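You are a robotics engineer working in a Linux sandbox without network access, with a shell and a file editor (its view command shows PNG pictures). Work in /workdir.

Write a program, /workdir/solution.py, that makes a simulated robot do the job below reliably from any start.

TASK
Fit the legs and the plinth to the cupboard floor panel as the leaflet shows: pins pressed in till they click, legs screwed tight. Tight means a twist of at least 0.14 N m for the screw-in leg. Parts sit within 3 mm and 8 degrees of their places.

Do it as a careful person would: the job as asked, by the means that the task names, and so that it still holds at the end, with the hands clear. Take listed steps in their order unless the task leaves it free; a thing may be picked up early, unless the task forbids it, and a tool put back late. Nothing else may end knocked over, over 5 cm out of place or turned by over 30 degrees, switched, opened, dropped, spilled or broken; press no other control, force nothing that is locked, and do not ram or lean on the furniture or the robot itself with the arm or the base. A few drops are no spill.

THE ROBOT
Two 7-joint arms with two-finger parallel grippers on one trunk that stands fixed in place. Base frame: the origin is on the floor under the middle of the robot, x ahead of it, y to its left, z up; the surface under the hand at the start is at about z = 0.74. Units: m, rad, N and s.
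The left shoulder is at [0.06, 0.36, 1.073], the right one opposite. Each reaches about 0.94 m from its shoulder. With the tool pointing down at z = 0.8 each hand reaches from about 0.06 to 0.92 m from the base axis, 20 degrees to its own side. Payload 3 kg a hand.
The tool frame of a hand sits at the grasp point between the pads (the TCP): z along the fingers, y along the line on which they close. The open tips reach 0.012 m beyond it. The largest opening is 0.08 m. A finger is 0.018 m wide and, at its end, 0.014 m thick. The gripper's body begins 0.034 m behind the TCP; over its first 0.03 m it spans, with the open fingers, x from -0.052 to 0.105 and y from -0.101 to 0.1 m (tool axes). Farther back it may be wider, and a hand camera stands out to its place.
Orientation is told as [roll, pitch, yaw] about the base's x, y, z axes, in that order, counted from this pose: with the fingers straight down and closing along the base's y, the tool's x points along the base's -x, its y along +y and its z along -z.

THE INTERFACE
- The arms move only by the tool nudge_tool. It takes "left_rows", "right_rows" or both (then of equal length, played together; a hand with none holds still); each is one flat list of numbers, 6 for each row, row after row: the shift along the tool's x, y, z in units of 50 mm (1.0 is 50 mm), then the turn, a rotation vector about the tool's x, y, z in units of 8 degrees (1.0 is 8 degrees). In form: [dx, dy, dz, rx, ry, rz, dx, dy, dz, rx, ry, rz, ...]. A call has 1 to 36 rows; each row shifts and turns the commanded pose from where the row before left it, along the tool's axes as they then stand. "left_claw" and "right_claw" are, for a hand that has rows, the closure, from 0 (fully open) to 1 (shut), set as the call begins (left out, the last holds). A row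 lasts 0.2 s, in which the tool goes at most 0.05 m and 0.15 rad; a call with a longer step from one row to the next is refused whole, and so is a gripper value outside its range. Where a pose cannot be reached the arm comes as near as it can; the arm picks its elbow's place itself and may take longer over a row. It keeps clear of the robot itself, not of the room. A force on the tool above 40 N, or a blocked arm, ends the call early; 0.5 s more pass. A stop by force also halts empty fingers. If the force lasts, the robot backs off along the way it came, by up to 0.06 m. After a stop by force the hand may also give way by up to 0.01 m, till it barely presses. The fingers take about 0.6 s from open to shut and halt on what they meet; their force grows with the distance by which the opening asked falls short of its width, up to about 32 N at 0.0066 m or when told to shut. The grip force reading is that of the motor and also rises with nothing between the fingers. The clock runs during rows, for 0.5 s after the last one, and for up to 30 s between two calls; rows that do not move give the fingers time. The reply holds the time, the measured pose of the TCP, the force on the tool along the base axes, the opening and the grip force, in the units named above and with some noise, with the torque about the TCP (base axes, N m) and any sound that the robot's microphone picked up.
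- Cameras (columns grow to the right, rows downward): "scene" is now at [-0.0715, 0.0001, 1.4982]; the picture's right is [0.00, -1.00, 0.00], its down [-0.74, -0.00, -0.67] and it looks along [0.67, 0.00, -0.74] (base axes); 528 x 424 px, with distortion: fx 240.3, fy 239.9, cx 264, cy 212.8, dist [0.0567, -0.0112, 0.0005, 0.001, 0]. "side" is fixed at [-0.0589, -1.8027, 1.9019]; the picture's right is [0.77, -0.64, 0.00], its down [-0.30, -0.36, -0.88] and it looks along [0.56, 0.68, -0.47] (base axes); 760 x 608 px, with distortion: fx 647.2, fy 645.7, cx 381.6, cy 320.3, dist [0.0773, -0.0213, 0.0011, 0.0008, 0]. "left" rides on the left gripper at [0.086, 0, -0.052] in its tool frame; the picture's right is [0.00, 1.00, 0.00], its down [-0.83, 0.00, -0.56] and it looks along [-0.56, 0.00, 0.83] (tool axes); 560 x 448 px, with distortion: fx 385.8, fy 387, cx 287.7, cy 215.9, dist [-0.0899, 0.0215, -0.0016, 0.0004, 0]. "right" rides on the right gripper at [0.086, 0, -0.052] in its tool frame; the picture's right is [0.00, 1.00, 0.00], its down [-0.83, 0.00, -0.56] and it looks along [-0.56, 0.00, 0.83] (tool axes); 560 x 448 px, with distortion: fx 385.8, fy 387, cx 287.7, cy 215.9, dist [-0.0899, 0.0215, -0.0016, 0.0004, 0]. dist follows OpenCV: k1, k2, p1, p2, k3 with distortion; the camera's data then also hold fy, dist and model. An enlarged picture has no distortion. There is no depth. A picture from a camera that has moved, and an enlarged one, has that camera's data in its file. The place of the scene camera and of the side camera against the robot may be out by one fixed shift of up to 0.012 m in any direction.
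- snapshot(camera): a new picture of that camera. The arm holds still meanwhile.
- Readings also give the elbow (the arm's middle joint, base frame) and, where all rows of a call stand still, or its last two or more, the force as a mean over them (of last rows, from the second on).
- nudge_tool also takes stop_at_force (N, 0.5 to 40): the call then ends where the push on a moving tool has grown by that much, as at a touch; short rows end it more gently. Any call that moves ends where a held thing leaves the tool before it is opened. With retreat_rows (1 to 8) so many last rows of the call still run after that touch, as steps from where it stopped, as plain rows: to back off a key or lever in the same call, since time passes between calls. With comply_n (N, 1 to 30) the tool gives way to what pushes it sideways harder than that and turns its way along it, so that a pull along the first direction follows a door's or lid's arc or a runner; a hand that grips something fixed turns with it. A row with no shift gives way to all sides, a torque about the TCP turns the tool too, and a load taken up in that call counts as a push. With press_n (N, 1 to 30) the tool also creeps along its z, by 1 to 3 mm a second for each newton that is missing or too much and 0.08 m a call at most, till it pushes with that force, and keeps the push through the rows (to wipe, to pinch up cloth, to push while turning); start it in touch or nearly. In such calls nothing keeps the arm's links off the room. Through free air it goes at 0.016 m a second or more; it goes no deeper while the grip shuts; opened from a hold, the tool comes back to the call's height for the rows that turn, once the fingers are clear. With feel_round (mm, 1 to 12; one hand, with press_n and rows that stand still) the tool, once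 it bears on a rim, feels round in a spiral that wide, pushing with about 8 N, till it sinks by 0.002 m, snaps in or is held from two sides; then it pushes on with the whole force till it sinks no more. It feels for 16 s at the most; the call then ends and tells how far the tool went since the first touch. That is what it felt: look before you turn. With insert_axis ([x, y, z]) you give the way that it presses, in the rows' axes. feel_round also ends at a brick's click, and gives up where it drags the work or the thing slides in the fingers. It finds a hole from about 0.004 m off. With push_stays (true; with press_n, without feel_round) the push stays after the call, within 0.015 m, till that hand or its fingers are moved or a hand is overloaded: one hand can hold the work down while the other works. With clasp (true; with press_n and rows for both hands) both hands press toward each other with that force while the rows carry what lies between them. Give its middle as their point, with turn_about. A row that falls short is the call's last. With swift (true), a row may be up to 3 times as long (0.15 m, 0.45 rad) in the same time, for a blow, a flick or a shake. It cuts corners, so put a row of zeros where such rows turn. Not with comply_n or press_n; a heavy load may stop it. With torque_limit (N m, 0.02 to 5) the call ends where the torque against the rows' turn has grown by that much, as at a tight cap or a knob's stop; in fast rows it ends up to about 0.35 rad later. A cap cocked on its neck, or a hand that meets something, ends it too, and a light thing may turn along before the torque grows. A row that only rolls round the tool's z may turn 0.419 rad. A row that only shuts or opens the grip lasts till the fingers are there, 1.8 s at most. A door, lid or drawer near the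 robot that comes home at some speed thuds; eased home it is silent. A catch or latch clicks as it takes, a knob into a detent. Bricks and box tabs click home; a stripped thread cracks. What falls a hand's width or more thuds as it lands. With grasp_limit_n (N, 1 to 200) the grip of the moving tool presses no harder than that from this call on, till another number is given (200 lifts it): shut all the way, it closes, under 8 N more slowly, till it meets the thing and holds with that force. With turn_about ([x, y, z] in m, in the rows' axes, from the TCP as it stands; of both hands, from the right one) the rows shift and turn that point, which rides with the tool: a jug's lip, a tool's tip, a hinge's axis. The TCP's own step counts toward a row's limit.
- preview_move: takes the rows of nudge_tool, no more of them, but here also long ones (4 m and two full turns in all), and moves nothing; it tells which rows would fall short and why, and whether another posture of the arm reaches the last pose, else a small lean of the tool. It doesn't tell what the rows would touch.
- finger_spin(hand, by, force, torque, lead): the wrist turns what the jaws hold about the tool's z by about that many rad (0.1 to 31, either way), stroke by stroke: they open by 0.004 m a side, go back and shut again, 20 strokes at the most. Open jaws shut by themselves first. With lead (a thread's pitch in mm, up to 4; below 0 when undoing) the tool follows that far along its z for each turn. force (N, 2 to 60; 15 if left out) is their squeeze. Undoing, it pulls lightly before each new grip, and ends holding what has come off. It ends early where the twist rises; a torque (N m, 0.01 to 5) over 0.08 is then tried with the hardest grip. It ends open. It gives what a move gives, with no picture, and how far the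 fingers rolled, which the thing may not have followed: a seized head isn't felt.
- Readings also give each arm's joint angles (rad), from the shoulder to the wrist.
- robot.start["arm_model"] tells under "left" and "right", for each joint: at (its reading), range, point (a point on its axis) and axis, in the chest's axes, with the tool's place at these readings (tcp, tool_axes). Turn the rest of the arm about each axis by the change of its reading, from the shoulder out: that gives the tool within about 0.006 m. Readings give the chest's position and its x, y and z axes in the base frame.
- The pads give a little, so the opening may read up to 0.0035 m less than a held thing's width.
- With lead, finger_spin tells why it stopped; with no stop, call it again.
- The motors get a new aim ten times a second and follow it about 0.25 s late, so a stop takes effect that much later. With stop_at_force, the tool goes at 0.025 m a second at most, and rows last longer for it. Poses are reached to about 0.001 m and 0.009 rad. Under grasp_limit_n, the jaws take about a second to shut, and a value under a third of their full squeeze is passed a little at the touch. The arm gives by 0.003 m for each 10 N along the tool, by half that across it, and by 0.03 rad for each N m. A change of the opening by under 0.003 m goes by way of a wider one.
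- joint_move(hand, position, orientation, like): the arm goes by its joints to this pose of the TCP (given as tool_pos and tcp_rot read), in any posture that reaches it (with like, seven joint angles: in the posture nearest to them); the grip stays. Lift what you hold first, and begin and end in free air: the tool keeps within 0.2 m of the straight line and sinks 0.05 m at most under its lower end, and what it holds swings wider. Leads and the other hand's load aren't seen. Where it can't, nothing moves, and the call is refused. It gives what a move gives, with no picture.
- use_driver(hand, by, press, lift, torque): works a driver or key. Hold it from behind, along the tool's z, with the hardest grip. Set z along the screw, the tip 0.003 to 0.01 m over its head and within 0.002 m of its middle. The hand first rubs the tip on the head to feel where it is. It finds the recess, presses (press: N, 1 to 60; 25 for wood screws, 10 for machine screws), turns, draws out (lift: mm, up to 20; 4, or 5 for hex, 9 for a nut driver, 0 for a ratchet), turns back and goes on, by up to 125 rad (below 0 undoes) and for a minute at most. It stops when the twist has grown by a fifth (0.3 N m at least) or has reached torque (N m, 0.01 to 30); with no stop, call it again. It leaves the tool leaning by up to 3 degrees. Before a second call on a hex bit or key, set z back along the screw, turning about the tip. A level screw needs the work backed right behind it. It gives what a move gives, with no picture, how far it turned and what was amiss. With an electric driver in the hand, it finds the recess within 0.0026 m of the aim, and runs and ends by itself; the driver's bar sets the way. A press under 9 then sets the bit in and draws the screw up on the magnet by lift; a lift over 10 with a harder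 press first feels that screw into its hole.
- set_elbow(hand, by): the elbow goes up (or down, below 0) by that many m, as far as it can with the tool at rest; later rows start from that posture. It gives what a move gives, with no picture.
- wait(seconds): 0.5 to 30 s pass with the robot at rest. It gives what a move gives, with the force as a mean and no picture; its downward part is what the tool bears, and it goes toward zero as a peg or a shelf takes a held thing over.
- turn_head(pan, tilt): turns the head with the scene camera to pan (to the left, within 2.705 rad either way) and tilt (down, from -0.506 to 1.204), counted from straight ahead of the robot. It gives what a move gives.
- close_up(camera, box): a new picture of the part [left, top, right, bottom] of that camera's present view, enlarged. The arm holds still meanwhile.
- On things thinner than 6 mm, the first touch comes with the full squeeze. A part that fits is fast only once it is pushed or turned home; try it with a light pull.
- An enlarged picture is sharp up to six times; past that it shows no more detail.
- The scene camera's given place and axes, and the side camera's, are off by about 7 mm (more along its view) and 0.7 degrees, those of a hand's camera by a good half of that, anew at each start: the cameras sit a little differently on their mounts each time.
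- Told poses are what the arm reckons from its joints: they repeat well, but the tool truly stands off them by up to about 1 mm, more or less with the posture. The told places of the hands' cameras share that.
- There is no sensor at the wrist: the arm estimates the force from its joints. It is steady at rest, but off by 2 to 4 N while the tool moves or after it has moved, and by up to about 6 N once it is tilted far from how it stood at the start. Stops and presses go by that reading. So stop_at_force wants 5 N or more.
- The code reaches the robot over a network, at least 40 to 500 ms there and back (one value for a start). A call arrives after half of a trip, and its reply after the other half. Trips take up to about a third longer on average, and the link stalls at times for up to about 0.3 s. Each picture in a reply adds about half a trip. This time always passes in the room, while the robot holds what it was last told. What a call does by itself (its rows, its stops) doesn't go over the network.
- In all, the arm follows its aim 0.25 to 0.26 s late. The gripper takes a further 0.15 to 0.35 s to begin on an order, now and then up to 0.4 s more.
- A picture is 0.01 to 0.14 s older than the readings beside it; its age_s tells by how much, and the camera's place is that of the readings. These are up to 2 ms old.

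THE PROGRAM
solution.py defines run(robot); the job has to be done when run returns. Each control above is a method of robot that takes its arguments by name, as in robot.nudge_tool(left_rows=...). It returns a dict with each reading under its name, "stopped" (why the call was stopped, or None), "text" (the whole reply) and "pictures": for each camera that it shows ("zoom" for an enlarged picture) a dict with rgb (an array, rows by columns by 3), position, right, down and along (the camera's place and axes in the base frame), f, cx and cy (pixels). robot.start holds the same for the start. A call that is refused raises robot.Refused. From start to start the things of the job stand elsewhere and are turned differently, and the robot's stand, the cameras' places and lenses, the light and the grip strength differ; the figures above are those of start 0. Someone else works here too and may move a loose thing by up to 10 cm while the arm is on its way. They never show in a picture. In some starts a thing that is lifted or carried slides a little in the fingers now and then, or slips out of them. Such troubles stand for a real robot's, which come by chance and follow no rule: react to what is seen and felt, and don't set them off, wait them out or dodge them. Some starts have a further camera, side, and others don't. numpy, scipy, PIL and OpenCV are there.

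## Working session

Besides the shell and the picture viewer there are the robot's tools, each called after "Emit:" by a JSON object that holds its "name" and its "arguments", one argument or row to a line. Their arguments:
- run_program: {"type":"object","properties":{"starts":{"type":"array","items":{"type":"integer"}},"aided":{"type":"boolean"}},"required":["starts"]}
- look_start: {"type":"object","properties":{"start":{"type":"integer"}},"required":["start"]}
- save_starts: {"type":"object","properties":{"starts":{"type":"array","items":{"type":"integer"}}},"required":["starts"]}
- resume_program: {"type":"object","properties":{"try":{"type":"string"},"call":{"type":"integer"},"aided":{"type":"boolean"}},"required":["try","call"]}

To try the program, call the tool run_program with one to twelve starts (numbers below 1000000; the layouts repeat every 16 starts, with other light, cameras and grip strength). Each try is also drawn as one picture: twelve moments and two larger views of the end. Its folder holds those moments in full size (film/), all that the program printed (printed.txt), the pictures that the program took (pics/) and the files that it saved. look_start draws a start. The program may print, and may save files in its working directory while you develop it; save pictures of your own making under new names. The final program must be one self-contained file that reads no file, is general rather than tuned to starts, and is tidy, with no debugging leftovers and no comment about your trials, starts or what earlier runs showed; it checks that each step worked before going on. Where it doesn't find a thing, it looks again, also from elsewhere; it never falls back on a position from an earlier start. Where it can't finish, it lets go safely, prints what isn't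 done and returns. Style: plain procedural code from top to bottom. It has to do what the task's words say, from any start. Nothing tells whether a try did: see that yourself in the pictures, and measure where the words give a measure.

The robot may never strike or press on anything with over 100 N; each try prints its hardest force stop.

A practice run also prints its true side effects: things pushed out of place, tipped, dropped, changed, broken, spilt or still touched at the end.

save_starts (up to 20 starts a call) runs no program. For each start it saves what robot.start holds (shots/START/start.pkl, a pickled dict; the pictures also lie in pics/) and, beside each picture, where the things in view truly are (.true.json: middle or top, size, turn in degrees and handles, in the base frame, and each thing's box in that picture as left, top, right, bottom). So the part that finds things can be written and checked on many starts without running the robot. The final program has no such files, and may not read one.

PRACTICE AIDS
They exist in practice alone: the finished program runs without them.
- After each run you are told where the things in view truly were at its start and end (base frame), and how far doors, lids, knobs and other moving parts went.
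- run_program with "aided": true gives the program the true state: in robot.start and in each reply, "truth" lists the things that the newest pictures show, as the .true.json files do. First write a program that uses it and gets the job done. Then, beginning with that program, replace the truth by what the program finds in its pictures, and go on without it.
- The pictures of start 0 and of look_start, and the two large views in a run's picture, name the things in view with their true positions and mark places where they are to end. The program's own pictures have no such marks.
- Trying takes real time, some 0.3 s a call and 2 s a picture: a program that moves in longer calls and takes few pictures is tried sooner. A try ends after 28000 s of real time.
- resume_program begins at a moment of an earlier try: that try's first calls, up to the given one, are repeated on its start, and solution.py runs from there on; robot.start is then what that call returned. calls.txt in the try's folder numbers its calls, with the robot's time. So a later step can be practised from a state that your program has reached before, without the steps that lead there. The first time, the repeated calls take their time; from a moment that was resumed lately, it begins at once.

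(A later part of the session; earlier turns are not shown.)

```bash
cd /workdir; cat src/k_plan.py
```

```text
# ---------------------------------------------------------------- grasps, and the choice of the next move

AZIMUTHS = np.arange(36) * 10 * DEG
SLACK = 7 * MM
STANDOFF = 45 * MM
MIRROR = np.array([1, -1, 1])
FLIP = np.array([[1], [1], [-1], [1]])


def back(by):
    return pose([0, 0, -by])


def holds(kind, tool, width):
    """Whether both pads, and nothing else of the hand, meet the part, and the hand can get there."""
    skin = carry(inverse(tool), kind.skin)
    skin = skin[np.linalg.norm(skin, axis=1) < 0.12]
    pinched = skin[(abs(skin[:, 0]) < 8 * MM) & (abs(skin[:, 2] - 1.5 * MM) < 8.5 * MM), 1]
    if len(pinched) < 4 or min(pinched.max(), -pinched.min()) < width / 2 - 1.2 * MM:
        return False
    skin = skin[::3]
    return shape_gap(hand_shape(width), skin).min() > -0.8 * MM and \
        shape_gap(hand_shape(width + SLACK), np.vstack([skin + UP * k * 8 * MM for k in range(4)])).min() > 1.5 * MM


def grip(point, width, tilts, insets, cost, fitting, roll=0):
    """A way to hold a part: at a point, across a width (mm), with the tool tilted and rolled (degrees).

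    insets: how far the tool may stay short of the point (mm, the first is the best). fitting: up to which tilt the
    part can be fitted from this grip; None if it serves to pass the part to the other hand.
    """
    return [Record(at=pose(np.array(point) * MM), width=width * MM, cost=cost + 0.5 * rank, tilt=tilt,
                   tool=turn(1, tilt * DEG) @ DOWNWARD @ turn(2, roll * DEG) @ back(inset * MM),
                   fits=fitting is not None and abs(tilt) <= fitting, passes=fitting is None and not 0 < tilt < 120)
            for tilt in tilts for rank, inset in enumerate(insets)]


def make_grasps(kind, grips):
    """A table of grasps, in rows of 36 azimuths, as poses of the tool in the part's frame.

    The plinth may also be tipped as the fingers close.
    """
    rows = []
    for g in sum(grips, []):
        tools = [g.at @ turn(2, azimuth) @ g.tool for azimuth in AZIMUTHS]
        valid = np.resize([holds(kind, T, g.width) for T in (tools[:1] if kind.round else tools)], 36)
        askew = min(abs(g.tilt) % 90, -abs(g.tilt) % 90) / (45 if kind is PLINTH else 20)
        unseen = 0.3 * (np.cos(AZIMUTHS - np.pi * (kind is SOCKET)) < 0.3) * (kind in (SOCKET, CLIP))
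        for tip in (0, -8, 8, -15, 15) if kind is PLINTH else (0,):
            edge = pose([-16 * MM * (tip < 0), 0, 0])
            costs = np.where(valid, g.cost + askew + unseen + abs(tip) / 5, np.inf)
            rows += [(T, edge @ turn(1, tip * DEG) @ inverse(edge) @ T, g.width, g.width + SLACK + abs(tip) * 3.6 * MM,
                      cost, g.fits, g.passes) for T, cost in zip(tools, costs) if valid.any()]
    names = ("tool", "approach", "width", "opening", "cost", "fits", "passes")
    return Record(**{name: np.array(column) for name, column in zip(names, zip(*rows))})


def grasp_tables():
    near, across = (0, 15, -15, 23, -23, 30, -30, 38, -38, 45, -45), (-105, -90, -75, 75, 90, 105)
    steep, below = near + (60, -60, 75, -75, 90, -90), range(120, 241, 15)
    around = steep + tuple(range(105, 256, 15))
    return {kind.name: make_grasps(kind, grips) for kind, grips in (
        (SOCKET, [grip((0, 0, 26), 38, steep, (2, 7), 0, 30), grip((0, 0, 2), 55.6, below, (4,), 1, None),
                  grip((0, 0, -3), 55.6, across, (2,), 1, None)]),
        (PIN, [grip((0, 0, 8), 13.9, around, (5.5, 8, 10, 11.5), 0, 30),
               grip((0, 0, -11), 7.6, around, (6.5, 8.5), 0.3, None),
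               grip((0, 0, -2.25), 27.5, (90, -90), (7, 8.5, 10), 2, -1, roll=90)]
         + [grip((0, 0, z), 13.9, across, (7, 9), 0.5, -1) for z in (3, -1, -4)]),
        (CLIP, [grip((0, 0, 6.6), 47.4, near, (7.5, 10, 12.5), 0, 30),
                grip((-36, 0, 6.6), 17.8, near, (7.5, 10, 12.5), 1, 30),
                grip((-11.4, 0, 6.6), 69.2, near, (7.5, 10, 12.5), 1.5, -1)]),
        (LEG, [grip((0, 0, 61.3), 54.6, steep, (0.7, 5), 0, 0), grip((0, 0, 22), 31.8, across, (2,), 0.5, None),
               grip((0, 0, -11), 25, below, (4, 8), 1, None)]),
        (PLINTH, [grip((-8, 0, 89), 16, range(-40, 41, 10), (0,), 0, 40)]))}


def make_room(world, without):
    """Height maps for planning, with a bit for each cell's owner: first all that is fixed, then each loose part."""
    others = [t for t in world.things if t is not without]
    loose, bare = [t for t in others if not t.fitted], Record(ground=np.full_like(world.ground, TABLE))
    fixed = heights_with(world, [t for t in others if t.fitted] + world.ghosts)
    margins = [(10 if t.kind is PLINTH else 2) * CELL for t in loose]
    layers = np.array([widened(fixed, CELL)] + [widened(heights_with(bare, [t]), m) for t, m in zip(loose, margins)])
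    heights = layers.max(axis=0)
    return Record(loose=loose, fixed=fixed, heights=heights, roomy=widened(heights, 3 * CELL),
                  owner=(1 << layers.argmax(axis=0)).astype(np.int32))


def crowding(room, points):
    """For each cloud of points: a cost for its closeness to things, and the bits of the loose parts in its way."""
    index, level = cells(points), points[..., 2] - 1.2 * MM
    met = np.bitwise_or.reduce(room.owner.take(index) * (room.heights.take(index) > level), axis=1)
    cost = (room.roomy.take(index) > level).any(axis=1) + 5 * (met & 1)
    return np.where((room.fixed.take(index) > level).any(axis=1), np.inf, cost), met >> 1


def hand_points(tools, openings):
    """The hand's surface at many poses, and a little way back from them."""
    tools = tools.astype(np.float32)
    parts = [(FINGER_CLOUD, 0.5), (FINGER_CLOUD * MIRROR, -0.5), (BODY_CLOUD, 0)]
    points = np.hstack([cloud.astype(np.float32) @ tools[:, :3, :3].transpose(0, 2, 1)
                        + (tools[:, :3, 3] + side * openings[:, None].astype(np.float32) * tools[:, :3, 1])[:, None]
                        for cloud, side in parts])
    return np.hstack([points, points[:, ::3] - np.float32(STANDOFF) * tools[:, None, :3, 2]])


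def pose_costs(world, room, tools, openings, wanted):
    """For each arm and each of the wanted tool poses: what it costs to stand there, and the loose parts in the way."""
    costs, blockers = np.full((2, len(tools)), np.inf), np.zeros((2, len(tools)), np.int32)
    lean = np.arccos(np.clip(-tools[:, 2, 2], -1, 1))
    chosen = np.flatnonzero(wanted & (lean < 62 * DEG))
    if len(chosen):
        cost, blockers[:, chosen] = crowding(room, hand_points(tools[chosen], openings[chosen]))
        chosen, cost = chosen[cost < np.inf], cost[cost < np.inf]
    for k, arm in enumerate(world.arms if len(chosen) else []):
        across = (2 * k - 1) * carry(arm.bench, tools[chosen, :3, 3])[:, 1]
        ease, forearm = postures(arm, tools[chosen])
        closeness, met = crowding(room, forearm - np.float32(8 * MM * UP))
        blockers[k, chosen] |= met
        costs[k, chosen] = np.where((ease > 0) & (across < 0.27), cost + closeness + 0.7 * lean[chosen]
                                    + 4 * np.maximum(0.25 - ease, 0) + 3 * np.maximum(across + 0.1, 0), np.inf)
    return costs, blockers


def named(room, bits):
    return [t for k, t in enumerate(room.loose) if bits >> k & 1]


def clearing_cost(room, bits):
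    return sum((7 if t.kind is PLINTH else 5) * (bits >> k & 1) for k, t in enumerate(room.loose))


def misgivings(world, tools):
    """A cost for tool poses that are like one at which a grasp or a fit has failed."""
    return sum(3.0 * (np.linalg.norm(tools[:, :3, 3] - T[:3, 3], axis=1) < 20 * MM)
               * (np.minimum(tools[:, :3, 2] @ T[:3, 2], abs(tools[:, :3, 1] @ T[:3, 1])) > np.cos(22 * DEG))
               for T in world.failed)


def goal_costs(world, room, kind, goal):
    """For each arm and grasp: the cost of fitting the part, the parts in the way, and the turn of a round part."""
    grasps = world.grasps[kind.name]
    usable = grasps.fits & (grasps.cost < np.inf)
    costs, blockers = pose_costs(world, room, goal @ grasps.tool, grasps.width + SLACK, usable)
    blockers = blockers | crowding(room, carry(goal, kind.skin[::3])[None])[1]
    if kind.thread:
        blockers[:] = np.bitwise_or.reduce(blockers[costs < np.inf])
    eyes = (goal @ grasps.tool @ world.arms[0].lens)[:, None, :3, 3]
    sight = goal[:3, 3] + np.linspace(0.15, 0.5, 8)[:, None] * (eyes - goal[:3, 3])
    unseen = (room.fixed.take(cells(sight)) > sight[..., 2]).any(axis=1) * (kind is PIN)
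    costs = costs + clearing_cost(room, blockers) + 2.5 * unseen + misgivings(world, goal @ grasps.tool)
    used = asked = np.tile(np.arange(len(grasps.cost)), (2, 1))
    if kind.round:
        used = (costs.reshape(2, -1, 36).argmin(axis=2) + asked[:, ::36]).repeat(36, axis=1)
    return Record(goal=goal, cost=np.take_along_axis(costs, used, axis=1), turn=(used - asked) * 10 * DEG,
                  blockers=np.take_along_axis(blockers, used, axis=1))


def headroom(stands):
    """The heights that parked parts must stay under: within the work area, and clear of the arms at these stands."""
    depths = np.where(footprint(WORK_AREA), np.float32(-1), np.float32(1))
    for arm, tool in stands:
        forearm = postures(arm, tool[None])[1][0]
        points = np.vstack([hand_points(tool[None], np.array([0.06]))[0], forearm - 10 * MM * UP])
        np.maximum.at(depths.reshape(-1), cells(points), -points[:, 2])
    return -widened(depths, 19 * MM)


def free_spots(world, room, kind, attitude):
    """Poses on a grid from which the part, taken about its middle in that attitude, would rest on something level."""
    level = np.where(HOLLOW | footprint(CLUTTER), np.float32(-1), world.ground)
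    skin = carry(attitude, kind.skin - kind.middle * [1, 1, 0])
    foot = skin[(skin[:, 2] < skin[:, 2].min() + 1 * MM) & (np.linalg.norm(skin[:, :2], axis=1) < 70 * MM)]
    spots = np.stack(np.meshgrid(np.arange(-160, 250, 20), np.arange(-340, 330, 20), 0), -1).reshape(-1, 3) * MM
    spots[:, 2] = level.take(cells(spots)) - skin[:, 2].min()
    poses = np.tile([turn(2, yaw) for yaw in AZIMUTHS[::3]], (len(spots), 1, 1))
    poses[:, :3, 3] = spots.repeat(12, axis=0)
    poses = poses[(poses[:, 2, 3] > -0.1) & (sunk(widened(-level, 8 * MM), poses * FLIP, thinned(foot, 30)) < 1.5 * MM)]
    return poses[sunk(widened(room.heights, 8 * MM), poses, thinned(skin, 150)) < 0.5 * MM]


def intrusion(clouds, place):
    """From 0 to 1: how far each cloud reaches into the room that a hand needs at a place; more, for a tall part."""
    berth = np.where(clouds[..., 2].max(axis=1) > 48 * MM, 115 * MM, 50 * MM)
    return np.maximum(1 - np.linalg.norm(clouds[..., :2] - place[:2], axis=2).min(axis=1) / berth, 0)


def parkings(world, room, thing, attitude, blocked):
    """Poses in which the part would rest in that attitude, out of the way of the blocked routes; the best first."""
    kind, poses = thing.kind, free_spots(world, room, thing.kind, attitude)
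    centred = attitude @ pose(-kind.middle * [1, 1, 0])
    edges = carry(centred, thinned(kind.edges, 150))
    poses = poses[sunk(-headroom([route.stands[0] for route in blocked]), poses * FLIP, edges) < 0]
    places = poses[:, :3, 3]
    clouds = carry(centred, thinned(kind.skin, 150)[::4]) @ poses[:, :3, :3].transpose(0, 2, 1) + places[:, None]
    needed = [np.array(at) * MM for at in SOCKET_HOLES + PIN_HOLES] + [centre_of(route.thing) for route in blocked]
    cost = 2 * np.linalg.norm(places - centre_of(thing), axis=1) + 30 * sum(intrusion(clouds, p) for p in needed)
    cost += 15 * (sunk(-headroom([route.stands[1] for route in blocked]), poses * FLIP, edges) > 0)
    cost += 2 * (kind is not PLINTH) * (solid_gap(SOCKET_RACK, places * [1, 1, 0] - 10 * MM * UP) < 0)
    cost += 20 * np.maximum(carry(world.arms[0].bench, places)[:, 0] - 0.73, 0)
    for other in map(centre_of, room.loose):
        cost += 4 * intrusion(clouds, other) + 2 * (np.linalg.norm(places[:, :2] - other[:2], axis=1) < 80 * MM)
    for tried in thing.spots if blocked else []:
        cost += 30 * (np.linalg.norm(places[:, :2] - tried[:2], axis=1) < 30 * MM)
    order = np.argsort(cost)
    best = np.r_[order[:240], order[240:1800:7]]
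    return Record(poses=pose(0.8 * MM * UP) @ poses[best] @ centred, cost=cost[best])


def spot_costs(world, room, spots, tool, width):
    """For each arm and spot, what it costs to hold the part there with that grasp."""
    count = len(spots.poses)
    costs, blockers = pose_costs(world, room, spots.poses @ tool, np.full(count, width + SLACK), np.ones(count, bool))
    return np.where(blockers, np.inf, costs)


def best_parking(world, room, spots, k, tool, width):
    """The cost and the pose of the best of the spots for that arm with that grasp."""
    costs = spots.cost + spot_costs(world, room, spots, tool, width)[k]
    return (costs.min(), spots.poses[costs.argmin()]) if (costs < np.inf).any() else (np.inf, None)


def hands_apart(first, first_width, second, second_width):
    """Whether one hand can take over from the other: the second comes in, shuts, and the first backs off."""
    between = [inverse(first @ back(a * MM)) @ second @ back(b * MM)
               for a, b in ((0, 0), (0, 12), (0, 35), (12, 0), (35, 0))]
    cloud = np.vstack([hand_cloud(second_width + 2 * SLACK), finger_cloud(second_width)])
    return all(shape_gap(hand_shape(first_width + slack), carry(T, cloud)).min() > 2.4 * MM
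               for T in between for slack in (0, 2 * SLACK))


def meeting_pose(world, room, left, right):
    """Where in the air the part is handed over, given the left and the right hand's grasps; or None."""
    across, down = unit(right[:3, 2] - left[:3, 2]), right[:3, 2] + left[:3, 2] + 0.01 * left[:3, 0]
    ahead = unit(np.cross(down, across))
    ways = [(height + 0.08 * (abs(roll) + abs(swing)), pose([-0.03, 0, height]) @ turn(0, swing) @ turn(1, roll)
             @ pose(axes=[ahead, across, np.cross(ahead, across)])) for height in (0.08, 0.13, 0.2)
            for roll in AZIMUTHS[::3] - np.pi for swing in (0, 0.4, -0.4)]
    poses = np.array([T for _, T in sorted(ways, key=lambda w: w[0])])
    good = np.ones(len(poses), bool)
    for arm, grasp in zip(world.arms, (left, right)):
        for tools in (poses @ grasp, poses @ grasp @ back(0.1)):
            good &= (ease_of(arm, tools, room.roomy) > 0.15) & (sunk(room.roomy, tools, hand_cloud(0.08)) < -15 * MM)
    return poses[good.argmax()] if good.any() else None


def cheapest(costs, count, per_row):
    """Arms and grasps with the lowest costs, no more than so many from one row of the table."""
    chosen = []
    for k, n in zip(*np.unravel_index(np.argsort(costs, axis=None), costs.shape)):
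        if costs[k, n] == np.inf or len(chosen) == count:
            break
        if sum(k == j and n // 36 == m // 36 for j, m in chosen) < per_row:
            chosen.append((k, n))
    return chosen


def settled(thing):
    """The part's pose for planning: a round part's frame is turned so that its y axis is level."""
    T = upright(thing.pose) if thing.pose[2, 2] > np.cos(2.5 * DEG) else thing.pose
    return T @ turn(2, np.arctan2(T[2, 1], T[2, 0]) if T[2, 2] < 0.9999 else -heading(T)) if thing.kind.round else T


def offer(plan, cost, k, n, target, goal=None, bits=0, meeting=None, second=None):
    """Note a route: arm k takes the part with grasp n and brings it to the target, or passes it to a second grasp."""
    if cost < np.inf:
        j, m = (k, n) if second is None else (1 - k, second)
        arms, grasps = plan.world.arms, plan.grasps
        stands = (arms[k], plan.start @ grasps.approach[n]), (arms[j], target @ grasps.tool[m])
        plan.found.append(Record(cost=cost, thing=plan.thing, start=plan.start, arm=arms[k], grasp=n, target=target,
                                 goal=goal, meeting=meeting, second=second, stands=stands, sliding=False,
                                 blockers=named(plan.room, plan.in_way[k, n] | bits)))
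        plan.limit = min(plan.limit, cost)


def cut_off(world, grasps, spots):
    """For each spot: whether the legs, once they stand, keep the hands from taking the part there."""
    legs = [Record(kind=kind, pose=goal, fitted=True) for kind, goals in GOALS if kind is LEG for goal in goals]
    room = make_room(Record(ground=world.ground, things=legs, ghosts=[]), None)
    return np.all([spot_costs(world, room, spots, grasps.approach[m], grasps.opening[m] - SLACK) == np.inf
                   for m in np.flatnonzero(grasps.cost < 2)], axis=(0, 1))


def offer_standing(plan, spots):
    """Routes onto a spot where the part stands, and can be taken again in a way that suits a goal."""
    world, room, grasps, picks = plan.world, plan.room, plan.grasps, plan.picks
    if plan.ends:
        fitting = grasps.cost + np.min([end.cost for end in plan.ends], axis=0)
        onward = [spot_costs(world, room, spots, grasps.tool[m], grasps.width[m])[k] + fitting[k, m]
                  for k in (0, 1) for m in np.argsort(fitting[k], kind="stable")[:36:12]]
        spots.cost += np.clip(np.min(onward, axis=0) - fitting.min(), 0, 9) if fitting.min() < np.inf else np.inf
    elif plan.thing.kind is PLINTH:
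        spots.cost += 40 * cut_off(world, grasps, spots)
    steep = -grasps.tool[:, 2, 2] > np.cos(62 * DEG)
    for k, n in cheapest(np.where(steep, picks + grasps.tool[:, 2, 2], np.inf), 6, 1):
        if picks[k, n] + 3 + plan.again < plan.limit:
            cost, spot = best_parking(world, room, spots, k, grasps.tool[n], grasps.width[n])
            offer(plan, picks[k, n] + 3 + plan.again + cost, k, n, spot)


def offer_passing(plan, spots):
    """Routes by way of the other hand, to a goal or else onto one of the spots."""
    world, room, grasps, picks = plan.world, plan.room, plan.grasps, plan.picks
    for k, n in cheapest(np.where(grasps.passes, picks, np.inf), 6, 2):
        if picks[k, n] + 4 + plan.rest_of_way >= plan.limit:
            continue
        fitting = np.min([end.cost[1 - k] for end in plan.ends] or [np.where(grasps.fits, 0, np.inf)], axis=0)
        m = next((m for _, m in cheapest((grasps.cost + fitting)[None], 110, 36)[::2]
                  if hands_apart(grasps.tool[n], grasps.width[n], grasps.tool[m], grasps.width[m])), None)
        meeting = None if m is None else meeting_pose(world, room, *grasps.tool[[m, n] if k else [n, m]])
        if meeting is None:
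            continue
        passed = picks[k, n] + 4 + grasps.cost[m]
        if plan.ends:
            end = min(plan.ends, key=lambda e: e.cost[1 - k, m])
            offer(plan, passed + end.cost[1 - k, m], k, n, end.goal @ turn(2, end.turn[1 - k, m]),
                  end.goal, end.blockers[1 - k, m], meeting, m)
        else:
            cost, spot = best_parking(world, room, spots, 1 - k, grasps.tool[m], grasps.width[m])
            offer(plan, passed + cost, k, n, spot, None, 0, meeting, m)


def offer_lying(plan, spots):
    """Routes onto a spot where the part lies as before, with room for a grasp from which it can be passed."""
    world, room, grasps, picks = plan.world, plan.room, plan.grasps, plan.picks
    m = np.where(grasps.passes, grasps.cost + 5 * (plan.start @ grasps.tool)[:, 2, 2], np.inf).argmin()
    onward = spot_costs(world, room, spots, grasps.tool[m] @ back(2 * MM), grasps.width[m])
    spots.cost += np.minimum(onward.min(axis=0), 9)
    for k, n in cheapest(picks, 4, 1):
        cost, spot = best_parking(world, room, spots, k, grasps.tool[n], grasps.width[n])
        offer(plan, picks[k, n] + 9 + plan.again + 5 * len(plan.thing.spots) + cost, k, n, spot)


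def routes(world, thing, goals, blocked, limit):
    """Ways, cheaper than the limit, that take the part to one of the goals or onto a spot from which it is easier."""
    kind, grasps, room, start = thing.kind, world.grasps[thing.kind.name], make_room(world, thing), settled(thing)
    picks, in_way = pose_costs(world, room, start @ grasps.approach, grasps.opening, grasps.cost < np.inf)
    picks = picks + grasps.cost + clearing_cost(room, in_way) + misgivings(world, start @ grasps.approach)
    ends = [goal_costs(world, room, kind, goal) for goal in goals]
    rest_of_way = min([end.cost.min() for end in ends], default=0)
    plan = Record(world=world, thing=thing, grasps=grasps, room=room, start=start, picks=picks, in_way=in_way,
                  ends=ends, rest_of_way=rest_of_way, again=4 * len(thing.spots) + rest_of_way, limit=limit, found=[])
    for end in ends:
        for k, n in cheapest(picks + end.cost, 1, 1):
            target = end.goal @ turn(2, end.turn[k, n])
            offer(plan, picks[k, n] + end.cost[k, n], k, n, target, end.goal, end.blockers[k, n])
    if picks.min() + 3 + rest_of_way < plan.limit:
        standing = parkings(world, room, thing, np.eye(4), blocked)
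        offer_standing(plan, standing)
        if start[2, 2] < 0.7 and kind not in (CLIP, PLINTH):
            offer_passing(plan, standing)
            if picks.min() + 9 + plan.again < plan.limit:
                offer_lying(plan, parkings(world, room, thing, pose(axes=start[:3, :3]), blocked))
    return plan.found


def slides(world, room, thing):
    """Shifts by which the part can slide: each with a cost, lower if it can be taken then, and the parts in the way."""
    grasps, start, found = world.grasps[thing.kind.name], settled(thing), []
    skin, solid = thinned(thing.kind.skin, 300), -widened(-room.fixed, 2 * CELL)
    for by in [length * turn(2, way)[:3, 0] for way in AZIMUTHS[::3] for length in (0.04, 0.08)]:
        path = np.array([shifted(start, share * by) for share in (0.25, 0.5, 0.75, 1)])
        depths = sunk(solid, path, skin)
        end = shifted(path[-1], depths[-1] * UP)
        if depths.max() < 3 * MM and solid_gap(WORK_AREA, carry(end, skin) * [1, 1, 0]).max() < 0:
            picks, in_way = pose_costs(world, room, end @ grasps.approach, grasps.opening, grasps.cost < np.inf)
            taking = min((picks + grasps.cost + clearing_cost(room, in_way)).min(), 25)
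            met = crowding(room, np.vstack([carry(T, skin) for T in path[1:]])[None])[1][0]
            found.append((taking - 200 * depths[-1] + 20 * np.linalg.norm(np.r_[by, end[:2, 3]]), by, met))
    return sorted(found, key=lambda slide: slide[0])


def fingertips_behind(thing, way):
    """Poses of the shut hand, leaning and turned in all ways, with its tips low behind the part."""
    skin, tools = carry(thing.pose, thing.kind.skin), []
    for axes in orientations(45, 22.5, 12) @ DOWNWARD[:3, :3]:
        tips = finger_cloud(0) @ axes.T
        level = skin[:, 2].min() + 0.25 * np.ptp(skin[:, 2]) - tips[:, 2].min()
        tips = tips[tips[:, 2] + level < skin[:, 2].max()]
        place = (centre_of(thing) - tips.mean(axis=0)) * [1, 1, 0] + level * UP
        place += way * ((skin @ way).min() - ((tips + place) @ way).max() - 6 * MM)
        tools += [pose(place + side * MM * np.cross(UP, way), axes) for side in (0, 6, -6)]
    return np.array(tools)


def sliding_routes(world, thing):
    """For a part that no hand can take: strokes of the fingertips that slide it to where there is more room."""
    room, found = make_room(world, thing), []
    alone = make_room(Record(ground=world.ground, things=[thing], ghosts=[]), None)
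    for cost, by, met in slides(world, room, thing) if thing.kind is not PLINTH else []:
        if cost > min([route.cost for route in found], default=np.inf):
            break
        tools = fingertips_behind(thing, unit(by))
        shut, blockers = np.zeros(len(tools)), met
        costs = np.where(crowding(alone, hand_points(tools, shut))[1], np.inf, cost + np.zeros((2, 1)))
        for share in (0, 0.4, 0.8, 1.15):
            more, bits = pose_costs(world, room, pose(share * by) @ tools, shut, costs.min(axis=0) < np.inf)
            costs, blockers = costs + more / 2, blockers | bits
        costs += clearing_cost(room, blockers) + np.resize([0, 1, 1], len(tools))
        for k, n in cheapest(costs, 1, 1):
            stands = [(world.arms[k], shifted(tools[n], share * by)) for share in (0, 1.15)]
            found.append(Record(cost=costs[k, n], thing=thing, target=shifted(thing.pose, by), stands=stands,
                                sliding=True, blockers=named(room, blockers[k, n])))
    return found


def next_route(world, things, goals, blocked=()):
    """The cheapest move for one of these parts, or else the move that takes something out of its way."""
    found = []
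    for thing in sorted(things, key=lambda t: -t.pose[2, 2]):
        found += routes(world, thing, goals, blocked, min([route.cost for route in found], default=np.inf))
    found = found or [route for thing in things for route in sliding_routes(world, thing)]
    best = min(found, key=lambda route: route.cost, default=None)
    if best and best.blockers:
        blocked = list(blocked) + [best]
        return next_route(world, [t for t in best.blockers if all(t is not r.thing for r in blocked)], [], blocked)
    return best


KINDS = (SOCKET, PIN, CLIP, LEG, PLINTH)
GOALS = [(SOCKET, [pose([x * MM, y * MM, 0.7 * MM]) @ turn(2, np.pi * (x > 0)) for x, y in SOCKET_HOLES]),
         (PIN, [pose([x * MM, y * MM, 4.7 * MM]) for x, y in PIN_HOLES]),
         (CLIP, [pose([x * MM, y * MM, 5.5 * MM]) for x, y in SOCKET_HOLES if x < 0]),
         (LEG, [pose([x * MM, y * MM, 34.2 * MM]) for x, y in SOCKET_HOLES]),
         (PLINTH, [pose([-111.3 * MM, 0, 0])])]
```

```bash
cd /workdir; cat src/l_hand.py
```

```text
# ---------------------------------------------------------------- taking, passing and putting down

def other_arm(world, arm):
    return world.arms[arm is world.arms[0]]


def close_view(arm, kind, T):
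    return picture(arm, carry(T, kind.middle), 2 * kind.radius + 30 * MM)


def both_views(world, arm, kind, T):
    """A close view of the part, and what the other hand's camera shows if it has come to help."""
    helper = other_arm(world, arm)
    return [close_view(arm, kind, T)] + ([] if helper.resting else [picture(helper)])


def measure_grip(world, arm, pivot=1):
    """See how the part sits in the fingers; it may have slid along the pads or turned between them.

    One view tells little about depth, so it has to show a slide clearly. pivot: the turn (degrees) that is likely.
    """
    thing = arm.held
    views, tool = both_views(world, arm, thing.kind, thing.pose), tool_of(arm)
    best, grade = refit(world, thing, thing.pose, views, tool @ back(-8 * MM), (0.7, 0.7, 0.7, 0.3, pivot, 1),
                        (4, 2.5, 1.5, 1, 0.7)[pivot < 5:])
    slides = [(0, 0, 0), (0, 6, 0), (5, 0, 0), (-5, 0, 0), (0, 0, 15), (0, 0, -15)][:1 if grade > 0.7 else 6]
    fits = [refit(world, thing, tool @ pose([x * MM, 0, z * MM]) @ turn(1, tilt * DEG) @ arm.grip, views, tool,
                  (5, 0.7, 5, 0.5, 10, 5), (8, 6, 4, 2.5, 1.5, 1, 0.7)) for x, z, tilt in slides]
    best, grade = best_fit([(best, grade)] + fits, 0.07 * (len(views) == 1))
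    if grade > 0.45:
        thing.pose, arm.grip = best, inverse(tool) @ best
    return grade > 0.45


def check_grip(world, arm):
    if not measure_grip(world, arm):
        raise Setback("the %s isn't seen properly in the %s hand" % (arm.held.kind.name, arm.hand))


def close_in(world, arm, thing, T, n):
    """From the standoff, go in with grasp number n and shut the fingers on the part."""
    grasps = world.grasps[thing.kind.name]
    target = T @ grasps.approach[n]
    settle(arm, target @ back(STANDOFF))
    for short, step in ((8 * MM, 0.01), (0, 0.005)):
        move(arm, [target @ back(short)], step, stop_at_force=9)
        if pose_gap(tool_of(arm), target @ back(short))[0] > 2.5 * MM:
            break
    else:
        stay(arm, opening=0)
        if -3.5 * MM < arm.opening - grasps.width[n] < 2 * MM:
            offset = pose_step(inverse(tool_of(arm)) @ target) * [1, 0, 1, 0, 1, 1]
            arm.held, arm.width, arm.grip = thing, arm.opening, step_pose(offset) @ inverse(grasps.tool[n])
            return
        stay(arm, opening=grasps.opening[n])
    world.failed.append(target)
    move(arm, [target @ back(STANDOFF)], 0.015)
    raise Setback("the %s hand got no hold of a %s" % (arm.hand, thing.kind.name))


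def pick_up(world, route):
    arm, thing, n, T = route.arm, route.thing, route.grasp, route.start
    kind, grasps = thing.kind, world.grasps[thing.kind.name]
    standoff = grasps.approach[n] @ back(STANDOFF)
    travel(world, arm, shifted(T @ standoff, 0.07 * UP), grasps.opening[n])
    views = [picture(arm)]
    review(world, views)
    if world.trails:
        raise Setback("something has been moved")
    T = confirm(world, thing, T, views)
    glide(arm, [T @ standoff], 0.02, stop_at_force=12)
    thing.origin = T = confirm(world, thing, T, views + [close_view(arm, kind, T)])
    try:
        close_in(world, arm, thing, T, n)
    except Setback:
        forget(world, thing)
        raise
    here = aim_of(arm)
    out = UP if T[2, 2] > 0.995 or kind is PLINTH else -here[:3, 2]
    reply = move(arm, [shifted(here, 32 * MM * out)], 0.008, stop_at_force=16)
    if reply["stopped"]:
        world.failed.append(here)
        move(arm, [here], 0.008, stop_at_force=10)
        let_go(arm)
        forget(world, thing)
        raise Setback("a %s doesn't come free" % kind.name)
    glide(arm, [shifted(here, 32 * MM * out + 30 * MM * UP)], 0.02)
    check_grip(world, arm)


def slide_free(world, route):
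    """Slide a part out of a tight place; where it comes to rest has to be seen afresh."""
    thing, ((arm, start), (_, end)) = route.thing, route.stands
    travel(world, arm, shifted(start @ back(STANDOFF), 0.07 * UP), 0)
    settle(arm, start @ back(STANDOFF))
    if not move(arm, [start], 0.008, stop_at_force=7)["stopped"]:
        move(arm, [end], 0.004, stop_at_force=9)
        move(arm, [shifted(aim_of(arm), 3 * MM * unit(start[:3, 3] - end[:3, 3]))])
        thing.pose = route.target
    forget(world, thing)
    raise Setback("a %s lay where no hand could take it" % thing.kind.name)


def draw_back(arm):
    clear = aim_of(arm) @ back(STANDOFF)
    if move(arm, [clear, clear], 0.012)["stopped"]:
        glide(arm, [clear], 0.012)
    correct_aim(arm)


def let_go(arm, slack=SLACK):
    """Open the fingers a little and draw them back."""
    arm.held = None
    stay(arm, 2, min(arm.width + slack + 1 * MM, 0.08))
    draw_back(arm)


def hand_over(world, route):
    """Pass the part to the other hand, which takes it in a better way."""
    giver, taker, thing = route.arm, other_arm(world, route.arm), route.thing
    grasps, m = world.grasps[thing.kind.name], route.second
    travel(world, giver, route.meeting @ inverse(giver.grip))
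    check_grip(world, giver)
    T, views = thing.pose, []
    travel(world, taker, T @ grasps.tool[m] @ back(0.1), grasps.width[m] + 2 * SLACK)
    for distance in (0.08, STANDOFF):
        glide(taker, [T @ grasps.tool[m] @ back(distance)], 0.02)
        views.append(close_view(taker, thing.kind, T))
        T, grade = refit(world, thing, T, views, T, (2, 2, 2, 1.5, 1.5, 1.5))
    stay(giver)
    if grade < 0.45:
        raise Setback("the %s hand doesn't see the %s that it is to take" % (taker.hand, thing.kind.name))
    close_in(world, taker, thing, T, m)
    let_go(giver, 2 * SLACK)
    glide(giver, [aim_of(giver) @ back(0.055)], 0.03)
    rest(world, giver)
    check_grip(world, taker)
    return taker


def unload(arm, idle, way=UP):
    """Ease off till the hand barely presses; idle is the force that is read in free air."""
    for _ in range(3):
        if arm.force[2] - idle[2] > 4:
            move(arm, [shifted(aim_of(arm), (arm.force[2] - idle[2] - 2) / 1.9 * MM * way)])
    correct_aim(arm)


def set_down(world, arm, spot):
    thing = arm.held
    travel(world, arm, shifted(spot, 16 * MM * UP) @ inverse(arm.grip))
    deeper = 3.3 * MM if measure_grip(world, arm) else 10 * MM
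    settle(arm, shifted(spot, 8 * MM * UP) @ inverse(arm.grip))
    idle = arm.force
    move(arm, [shifted(spot, -deeper * UP) @ inverse(arm.grip)], 0.003, stop_at_force=5)
    unload(arm, idle)
    thing.spots.append(carry(spot, thing.kind.middle))
    let_go(arm)
    confirm(world, thing, spot, [close_view(arm, thing.kind, spot)])


def lay_aside(world, arm):
    """Put the held part down on a free spot: standing if the grip allows it, else as it lay."""
    room = make_room(world, arm.held)
    for attitude in (np.eye(4), pose(axes=arm.held.origin[:3, :3])):
        spots = parkings(world, room, arm.held, attitude, ())
        spot = best_parking(world, room, spots, HANDS.index(arm.hand), inverse(arm.grip), arm.width)[1]
        if spot is not None:
            return set_down(world, arm, spot)
    set_down(world, arm, arm.held.origin)


# ---------------------------------------------------------------- fitting the parts

TIGHT = 0.25


def seated(kind, T, goal):
    distance, angle = mismatch(kind, T, goal)
    return distance < 2.3 * MM and abs(T[2, 3] - goal[2, 3]) < 2 * MM and angle < 6 * DEG


def socket_under(world, place, views, pinned):
    """The socket at a place, with its pose brought up to date; till it is pinned it may have been turned."""
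    socket = min((t for t in world.things if t.kind is SOCKET and t.fitted), key=lambda t: pose_gap(t.pose, place)[0])
    starts = [socket.goal] if pinned else [socket.pose @ turn(2, twist * DEG) for twist in (0, 9, -9, 18, -18, 27, -27)]
    fits = [refit(world, socket, T, views, T, (1, 1, 0.2, 0.3, 0.3, 0.1 if pinned else 2)) for T in starts]
    T, grade = best_fit(fits, 0.04)
    socket.pose = T if grade > 0.5 else starts[0]
    if not pinned and not seated(SOCKET, socket.pose, socket.goal):
        socket.fitted = False
        raise Setback("a socket has turned out of its place")
    return socket


def line_up(world, arm, target):
    """Hold the part over its place and look at both. Gives the target as its mouth lies, and as its seat lies."""
    kind, helper = arm.held.kind, other_arm(world, arm)
    above = shifted(target, (kind.entry + min(0.8 * kind.radius, 40 * MM)) * UP)
    travel(world, arm, above @ inverse(arm.grip))
    if kind is PLINTH:
        side = 1 if helper.hand == "left" else -1
        try:
            look(world, [helper], carry(above, [0, 0.13 * side, 0.02]), 0.28, -135 * DEG * side, 43 * DEG)
        except Setback:
            rest(world, helper)
    check_grip(world, arm)
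    if kind in (SOCKET, PLINTH):
        return target, target
    socket = socket_under(world, target, [picture(arm, target[:3, 3], 0.12)], kind is not PIN)
    off = (socket.pose[:3, 3] - socket.goal[:3, 3]) * [1, 1, 0]
    twist = heading(socket.pose) - heading(socket.goal)
    mouth = shifted(socket.goal, off) @ turn(2, twist) @ inverse(socket.goal) @ target
    return mouth, shifted(mouth, target[:3, 3] + off - mouth[:3, 3])


def rise(arm, target):
    """How high the held part is over its seat."""
    return arm.held.pose[2, 3] - target[2, 3]


def yielding(arm):
    """The way in which the arm gives under a push from below: up, and a little outward."""
    return UP + 0.3 * unit((arm.tool[:3, 3] - arm.points[0]) * [1, 1, 0])


def press(arm, force, **options):
    """Push down with that force; gives the reply's text."""
    way = -UP if "feel_round" in options else -unit(yielding(arm))
    return stay(arm, 3, press_n=force, insert_axis=(way @ arm.tool[:3, :3]).tolist(), **options)["text"]


def insert(world, arm, target, aside):
    """Lower the part into its place, feeling for the hole if it bears on the rim. Gives "clicked", "in" or None.

    aside: how far to aim off along the camera's line of sight, in which the pictures are the least sure.
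    """
    kind = arm.held.kind
    mouth, target = (shifted(T, aside * unit(tool_of(arm)[:3, 0] * [1, 1, 0])) for T in line_up(world, arm, target))
    settle(arm, shifted(mouth, (kind.entry + 5 * MM) * UP) @ inverse(arm.grip))
    idle, seat, entered = arm.force, shifted(target, kind.thread * UP), (kind.entry - 2 * MM) * UP
    stops = [shifted(mouth, entered), shifted(target, entered), shifted(seat, -3 * MM * UP)]
    heard = move(arm, [T @ inverse(arm.grip) for T in stops], 0.004, stop_at_force=7)["text"]
    ceiling = np.inf
    if 5.5 * MM < rise(arm, seat) < (kind.entry - kind.thread - 4 * MM):
        heard += press(arm, 10)
    while 5.5 * MM < rise(arm, seat) < ceiling and "snap" not in heard:
        ceiling = rise(arm, seat) - 3 * MM
        heard += press(arm, 14, feel_round=2.5)
    if rise(arm, seat) < 5.5 * MM or "snap" in heard:
        heard += press(arm, kind.push)
    height = rise(arm, seat)
    unload(arm, idle, yielding(arm))
    if kind is PIN and "snap" not in heard and measure_grip(world, arm, pivot=10):
        height = rise(arm, seat)
    if "snap" in heard or height < (5.5 if kind is PIN else 2) * MM:
        return "clicked" if "snap" in heard else "in"
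    move(arm, [shifted(aim_of(arm), (kind.entry + 8 * MM - rise(arm, target)) * UP)], 0.008, stop_at_force=20)


def press_home(arm, target):
    """Push on a pin with the shut fingertips; tells whether it clicked."""
    axes = aim_of(arm)[:3, :3]
    over = pose(carry(target, (PIN.hi[2] + 9 * MM) * UP), axes) @ back(12 * MM)
    glide(arm, [shifted(over, 25 * MM * UP), over], 0.012, opening=0)
    heard = move(arm, [shifted(over, -5 * MM * UP)], 0.003, stop_at_force=6)["text"] + press(arm, 30) + press(arm, 30)
    glide(arm, [over, over @ back(30 * MM)], 0.012)
    glide(arm, [aim_of(arm)] * 3, opening=0.03)
    return "snap" in heard


def slide_home(world, arm, target):
    """Slide the plinth into its very place; the clips that hold it have play, and turn on their sockets."""
    for _ in range(3):
        views = both_views(world, arm, PLINTH, target)
        T, grade = refit(world, arm.held, target, views, target, (1.5, 4, 0.4, 0.2, 0.3, 1))
        off = (target[:3, 3] - T[:3, 3]) * [1, 1, 0]
        if grade < 0.5 or np.linalg.norm(off) < 0.6 * MM:
            return
        move(arm, [shifted(aim_of(arm), off)] * 2, 0.002, stop_at_force=10)


def screw_tight(world, arm, target):
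    """Turn the leg till the twist has risen and the leg is seen to sit down on its socket."""
    leg, arm.held = arm.held, None
    for _ in range(4):
        grasp = pose(carry(leg.pose, [0, 0, 62 * MM]), swung(tool_of(arm), UP, -UP)[:3, :3])
        distance, angle = pose_gap(grasp, tool_of(arm))
        if angle > 1.5 * DEG or distance > 1.5 * MM:
            stay(arm, opening=0.07)
            settle(arm, grasp)
        reply = take_readings(arm, arm.robot.finger_spin(hand=arm.hand, by=31, force=20, torque=TIGHT, lead=4))
        arm.aim, views = arm.tool, [close_view(arm, LEG, leg.pose)]
        starts = [shifted(target, z * MM * UP) for z in (0, 4, 8, 12)]
        seen, grade = best_fit([refit(world, leg, T, views, target, (0.6, 0.6, 3, 0.3, 0.3, 5)) for T in starts], 0.06)
        if grade < 0.35:
            return False
        leg.pose = shifted(target, (seen[2, 3] - target[2, 3]) * UP)
        if "torque asked for" in reply["text"] and seated(LEG, seen, target):
            return True
    return False


def check_seat(world, arm, thing, target):
    """See that a part sits in its place, from more sides if it doesn't show well."""
    views = both_views(world, arm, thing.kind, target)
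    glide(arm, [shifted(aim_of(arm), 0.06 * UP)])
    views.append(picture(arm))
    for yaw in (-150, -30, 90, None):
        thing.pose, grade = refit(world, thing, target, views, target, (1.5, 1.5, 1, 0.5, 0.5, 3), (2.5, 1.5, 1, 0.7))
        if grade > 0.55 and seated(thing.kind, thing.pose, thing.goal):
            return
        if yaw is not None:
            views += look(world, [arm], centre_of(thing), 0.18 + thing.kind.radius, yaw * DEG, 30 * DEG)
    forget(world, thing)
    raise Setback("a %s doesn't sit right" % thing.kind.name)


def fit(world, arm, route):
    """Put the held part into its place and see that it sits there."""
    thing, target, outcome = route.thing, route.target, None
    for aside in (-0.4 * MM * (thing.kind is PIN), -1.5 * MM, 1.5 * MM):
        outcome = outcome or insert(world, arm, target, aside)
    if not outcome:
        world.failed.append(target @ inverse(arm.grip))
        raise Setback("a %s doesn't go into its place" % thing.kind.name)
    if thing.kind is PLINTH:
        slide_home(world, arm, target)
    thing.goal = route.goal
    thing.fitted = screw_tight(world, arm, target) if thing.kind is LEG else outcome == "clicked"
    let_go(arm, 2 * SLACK if thing.kind is LEG else SLACK)
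    if thing.kind is PIN and not thing.fitted:
        thing.fitted = press_home(arm, target)
    if thing.fitted:
        thing.pose = target
    elif thing.kind is LEG:
        confirm(world, thing, thing.pose, [close_view(arm, LEG, thing.pose)])
        print("Not done: a leg is in its socket but didn't come tight")
    else:
        check_seat(world, arm, thing, target)
    thing.fitted = True


# ---------------------------------------------------------------- the job

def open_goals(world, goals):
    return [goal for goal in goals if not any(t.fitted and t.goal is goal for t in world.things)]


def recover(world):
    """After a setback: empty the hands with care, and look for what has gone astray."""
    for arm in sorted(world.arms, key=lambda a: a.held is not None):
        take_readings(arm, world.robot.wait(seconds=0.5))
        if slipped(arm):
            forget(world, arm.held, dropped=True)
            arm.held = None
        if arm.held:
            lay_aside(world, arm)
        elif not arm.resting:
            arm.aim = arm.tool
            draw_back(arm)
    search(world)


def advance(world, kind, goals):
    """One move toward the step of the leaflet that is due."""
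    route = next_route(world, [t for t in world.things if t.kind is kind and not t.fitted], goals)
    if route is None:
        return False
    if route.sliding:
        slide_free(world, route)
    pick_up(world, route)
    arm = route.arm if route.meeting is None else hand_over(world, route)
    if route.goal is None:
        set_down(world, arm, route.target)
    else:
        fit(world, arm, route)
    return True


def set_up(world):
    """Find the panel, the true places of the cameras, and the parts."""
    find_bench(world)
    views = survey(world)
    for arm in world.arms:
        if calibrate(arm, [v for v in views if v.arm is arm]) < 0.45:
            raise Setback("the panel's edges aren't seen clearly")
    world.ground = fixed_heights(table_edge(views))
    take_stock(world, views)
    world.ready = True


def assemble(world):
    """Work through the leaflet move by move, till all is done or nothing helps any more."""
    setbacks, surveys = 0, 0
    for _ in range(80):
        due = [(kind, open_goals(world, goals)) for kind, goals in GOALS if open_goals(world, goals)]
        if not due or setbacks > 5 or surveys > 2:
            return
        try:
            if setbacks:
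                recover(world)
            if not world.ready:
                set_up(world)
            if not advance(world, *due[0]):
                surveys += 1
                views = survey(world, surveys * 40 * DEG)
                world.ghosts += [t for t in world.things if not t.fitted]
                world.things = [t for t in world.things if t.fitted]
                take_stock(world, views)
            setbacks = 0
        except (Setback, world.robot.Refused) as setback:
            print("Setback:", setback)
            setbacks += 1


def withdraw(world, arm):
    """Leave on the bench what the hand still holds, and put the hand away."""
    try:
        if arm.held:
            lay_aside(world, arm)
    except (Setback, world.robot.Refused):
        if arm.held:
            move(arm, [shifted(aim_of(arm), -0.35 * UP)], 0.01, stop_at_force=6)
            let_go(arm)
    try:
        rest(world, arm)
    except (Setback, world.robot.Refused) as setback:
        print("Setback:", setback)


def run(robot):
    world = Record(robot=robot, arms=[make_arm(robot, hand) for hand in HANDS], ready=False, things=[], trails=[],
                   ghosts=[], missed=[], failed=[], ground=fixed_heights(0.255), grasps=grasp_tables())
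    assemble(world)
    for arm in world.arms:
        withdraw(world, arm)
    for kind, goals in GOALS:
        if open_goals(world, goals):
            print("Not done: %d x %s" % (len(open_goals(world, goals)), kind.name))
```

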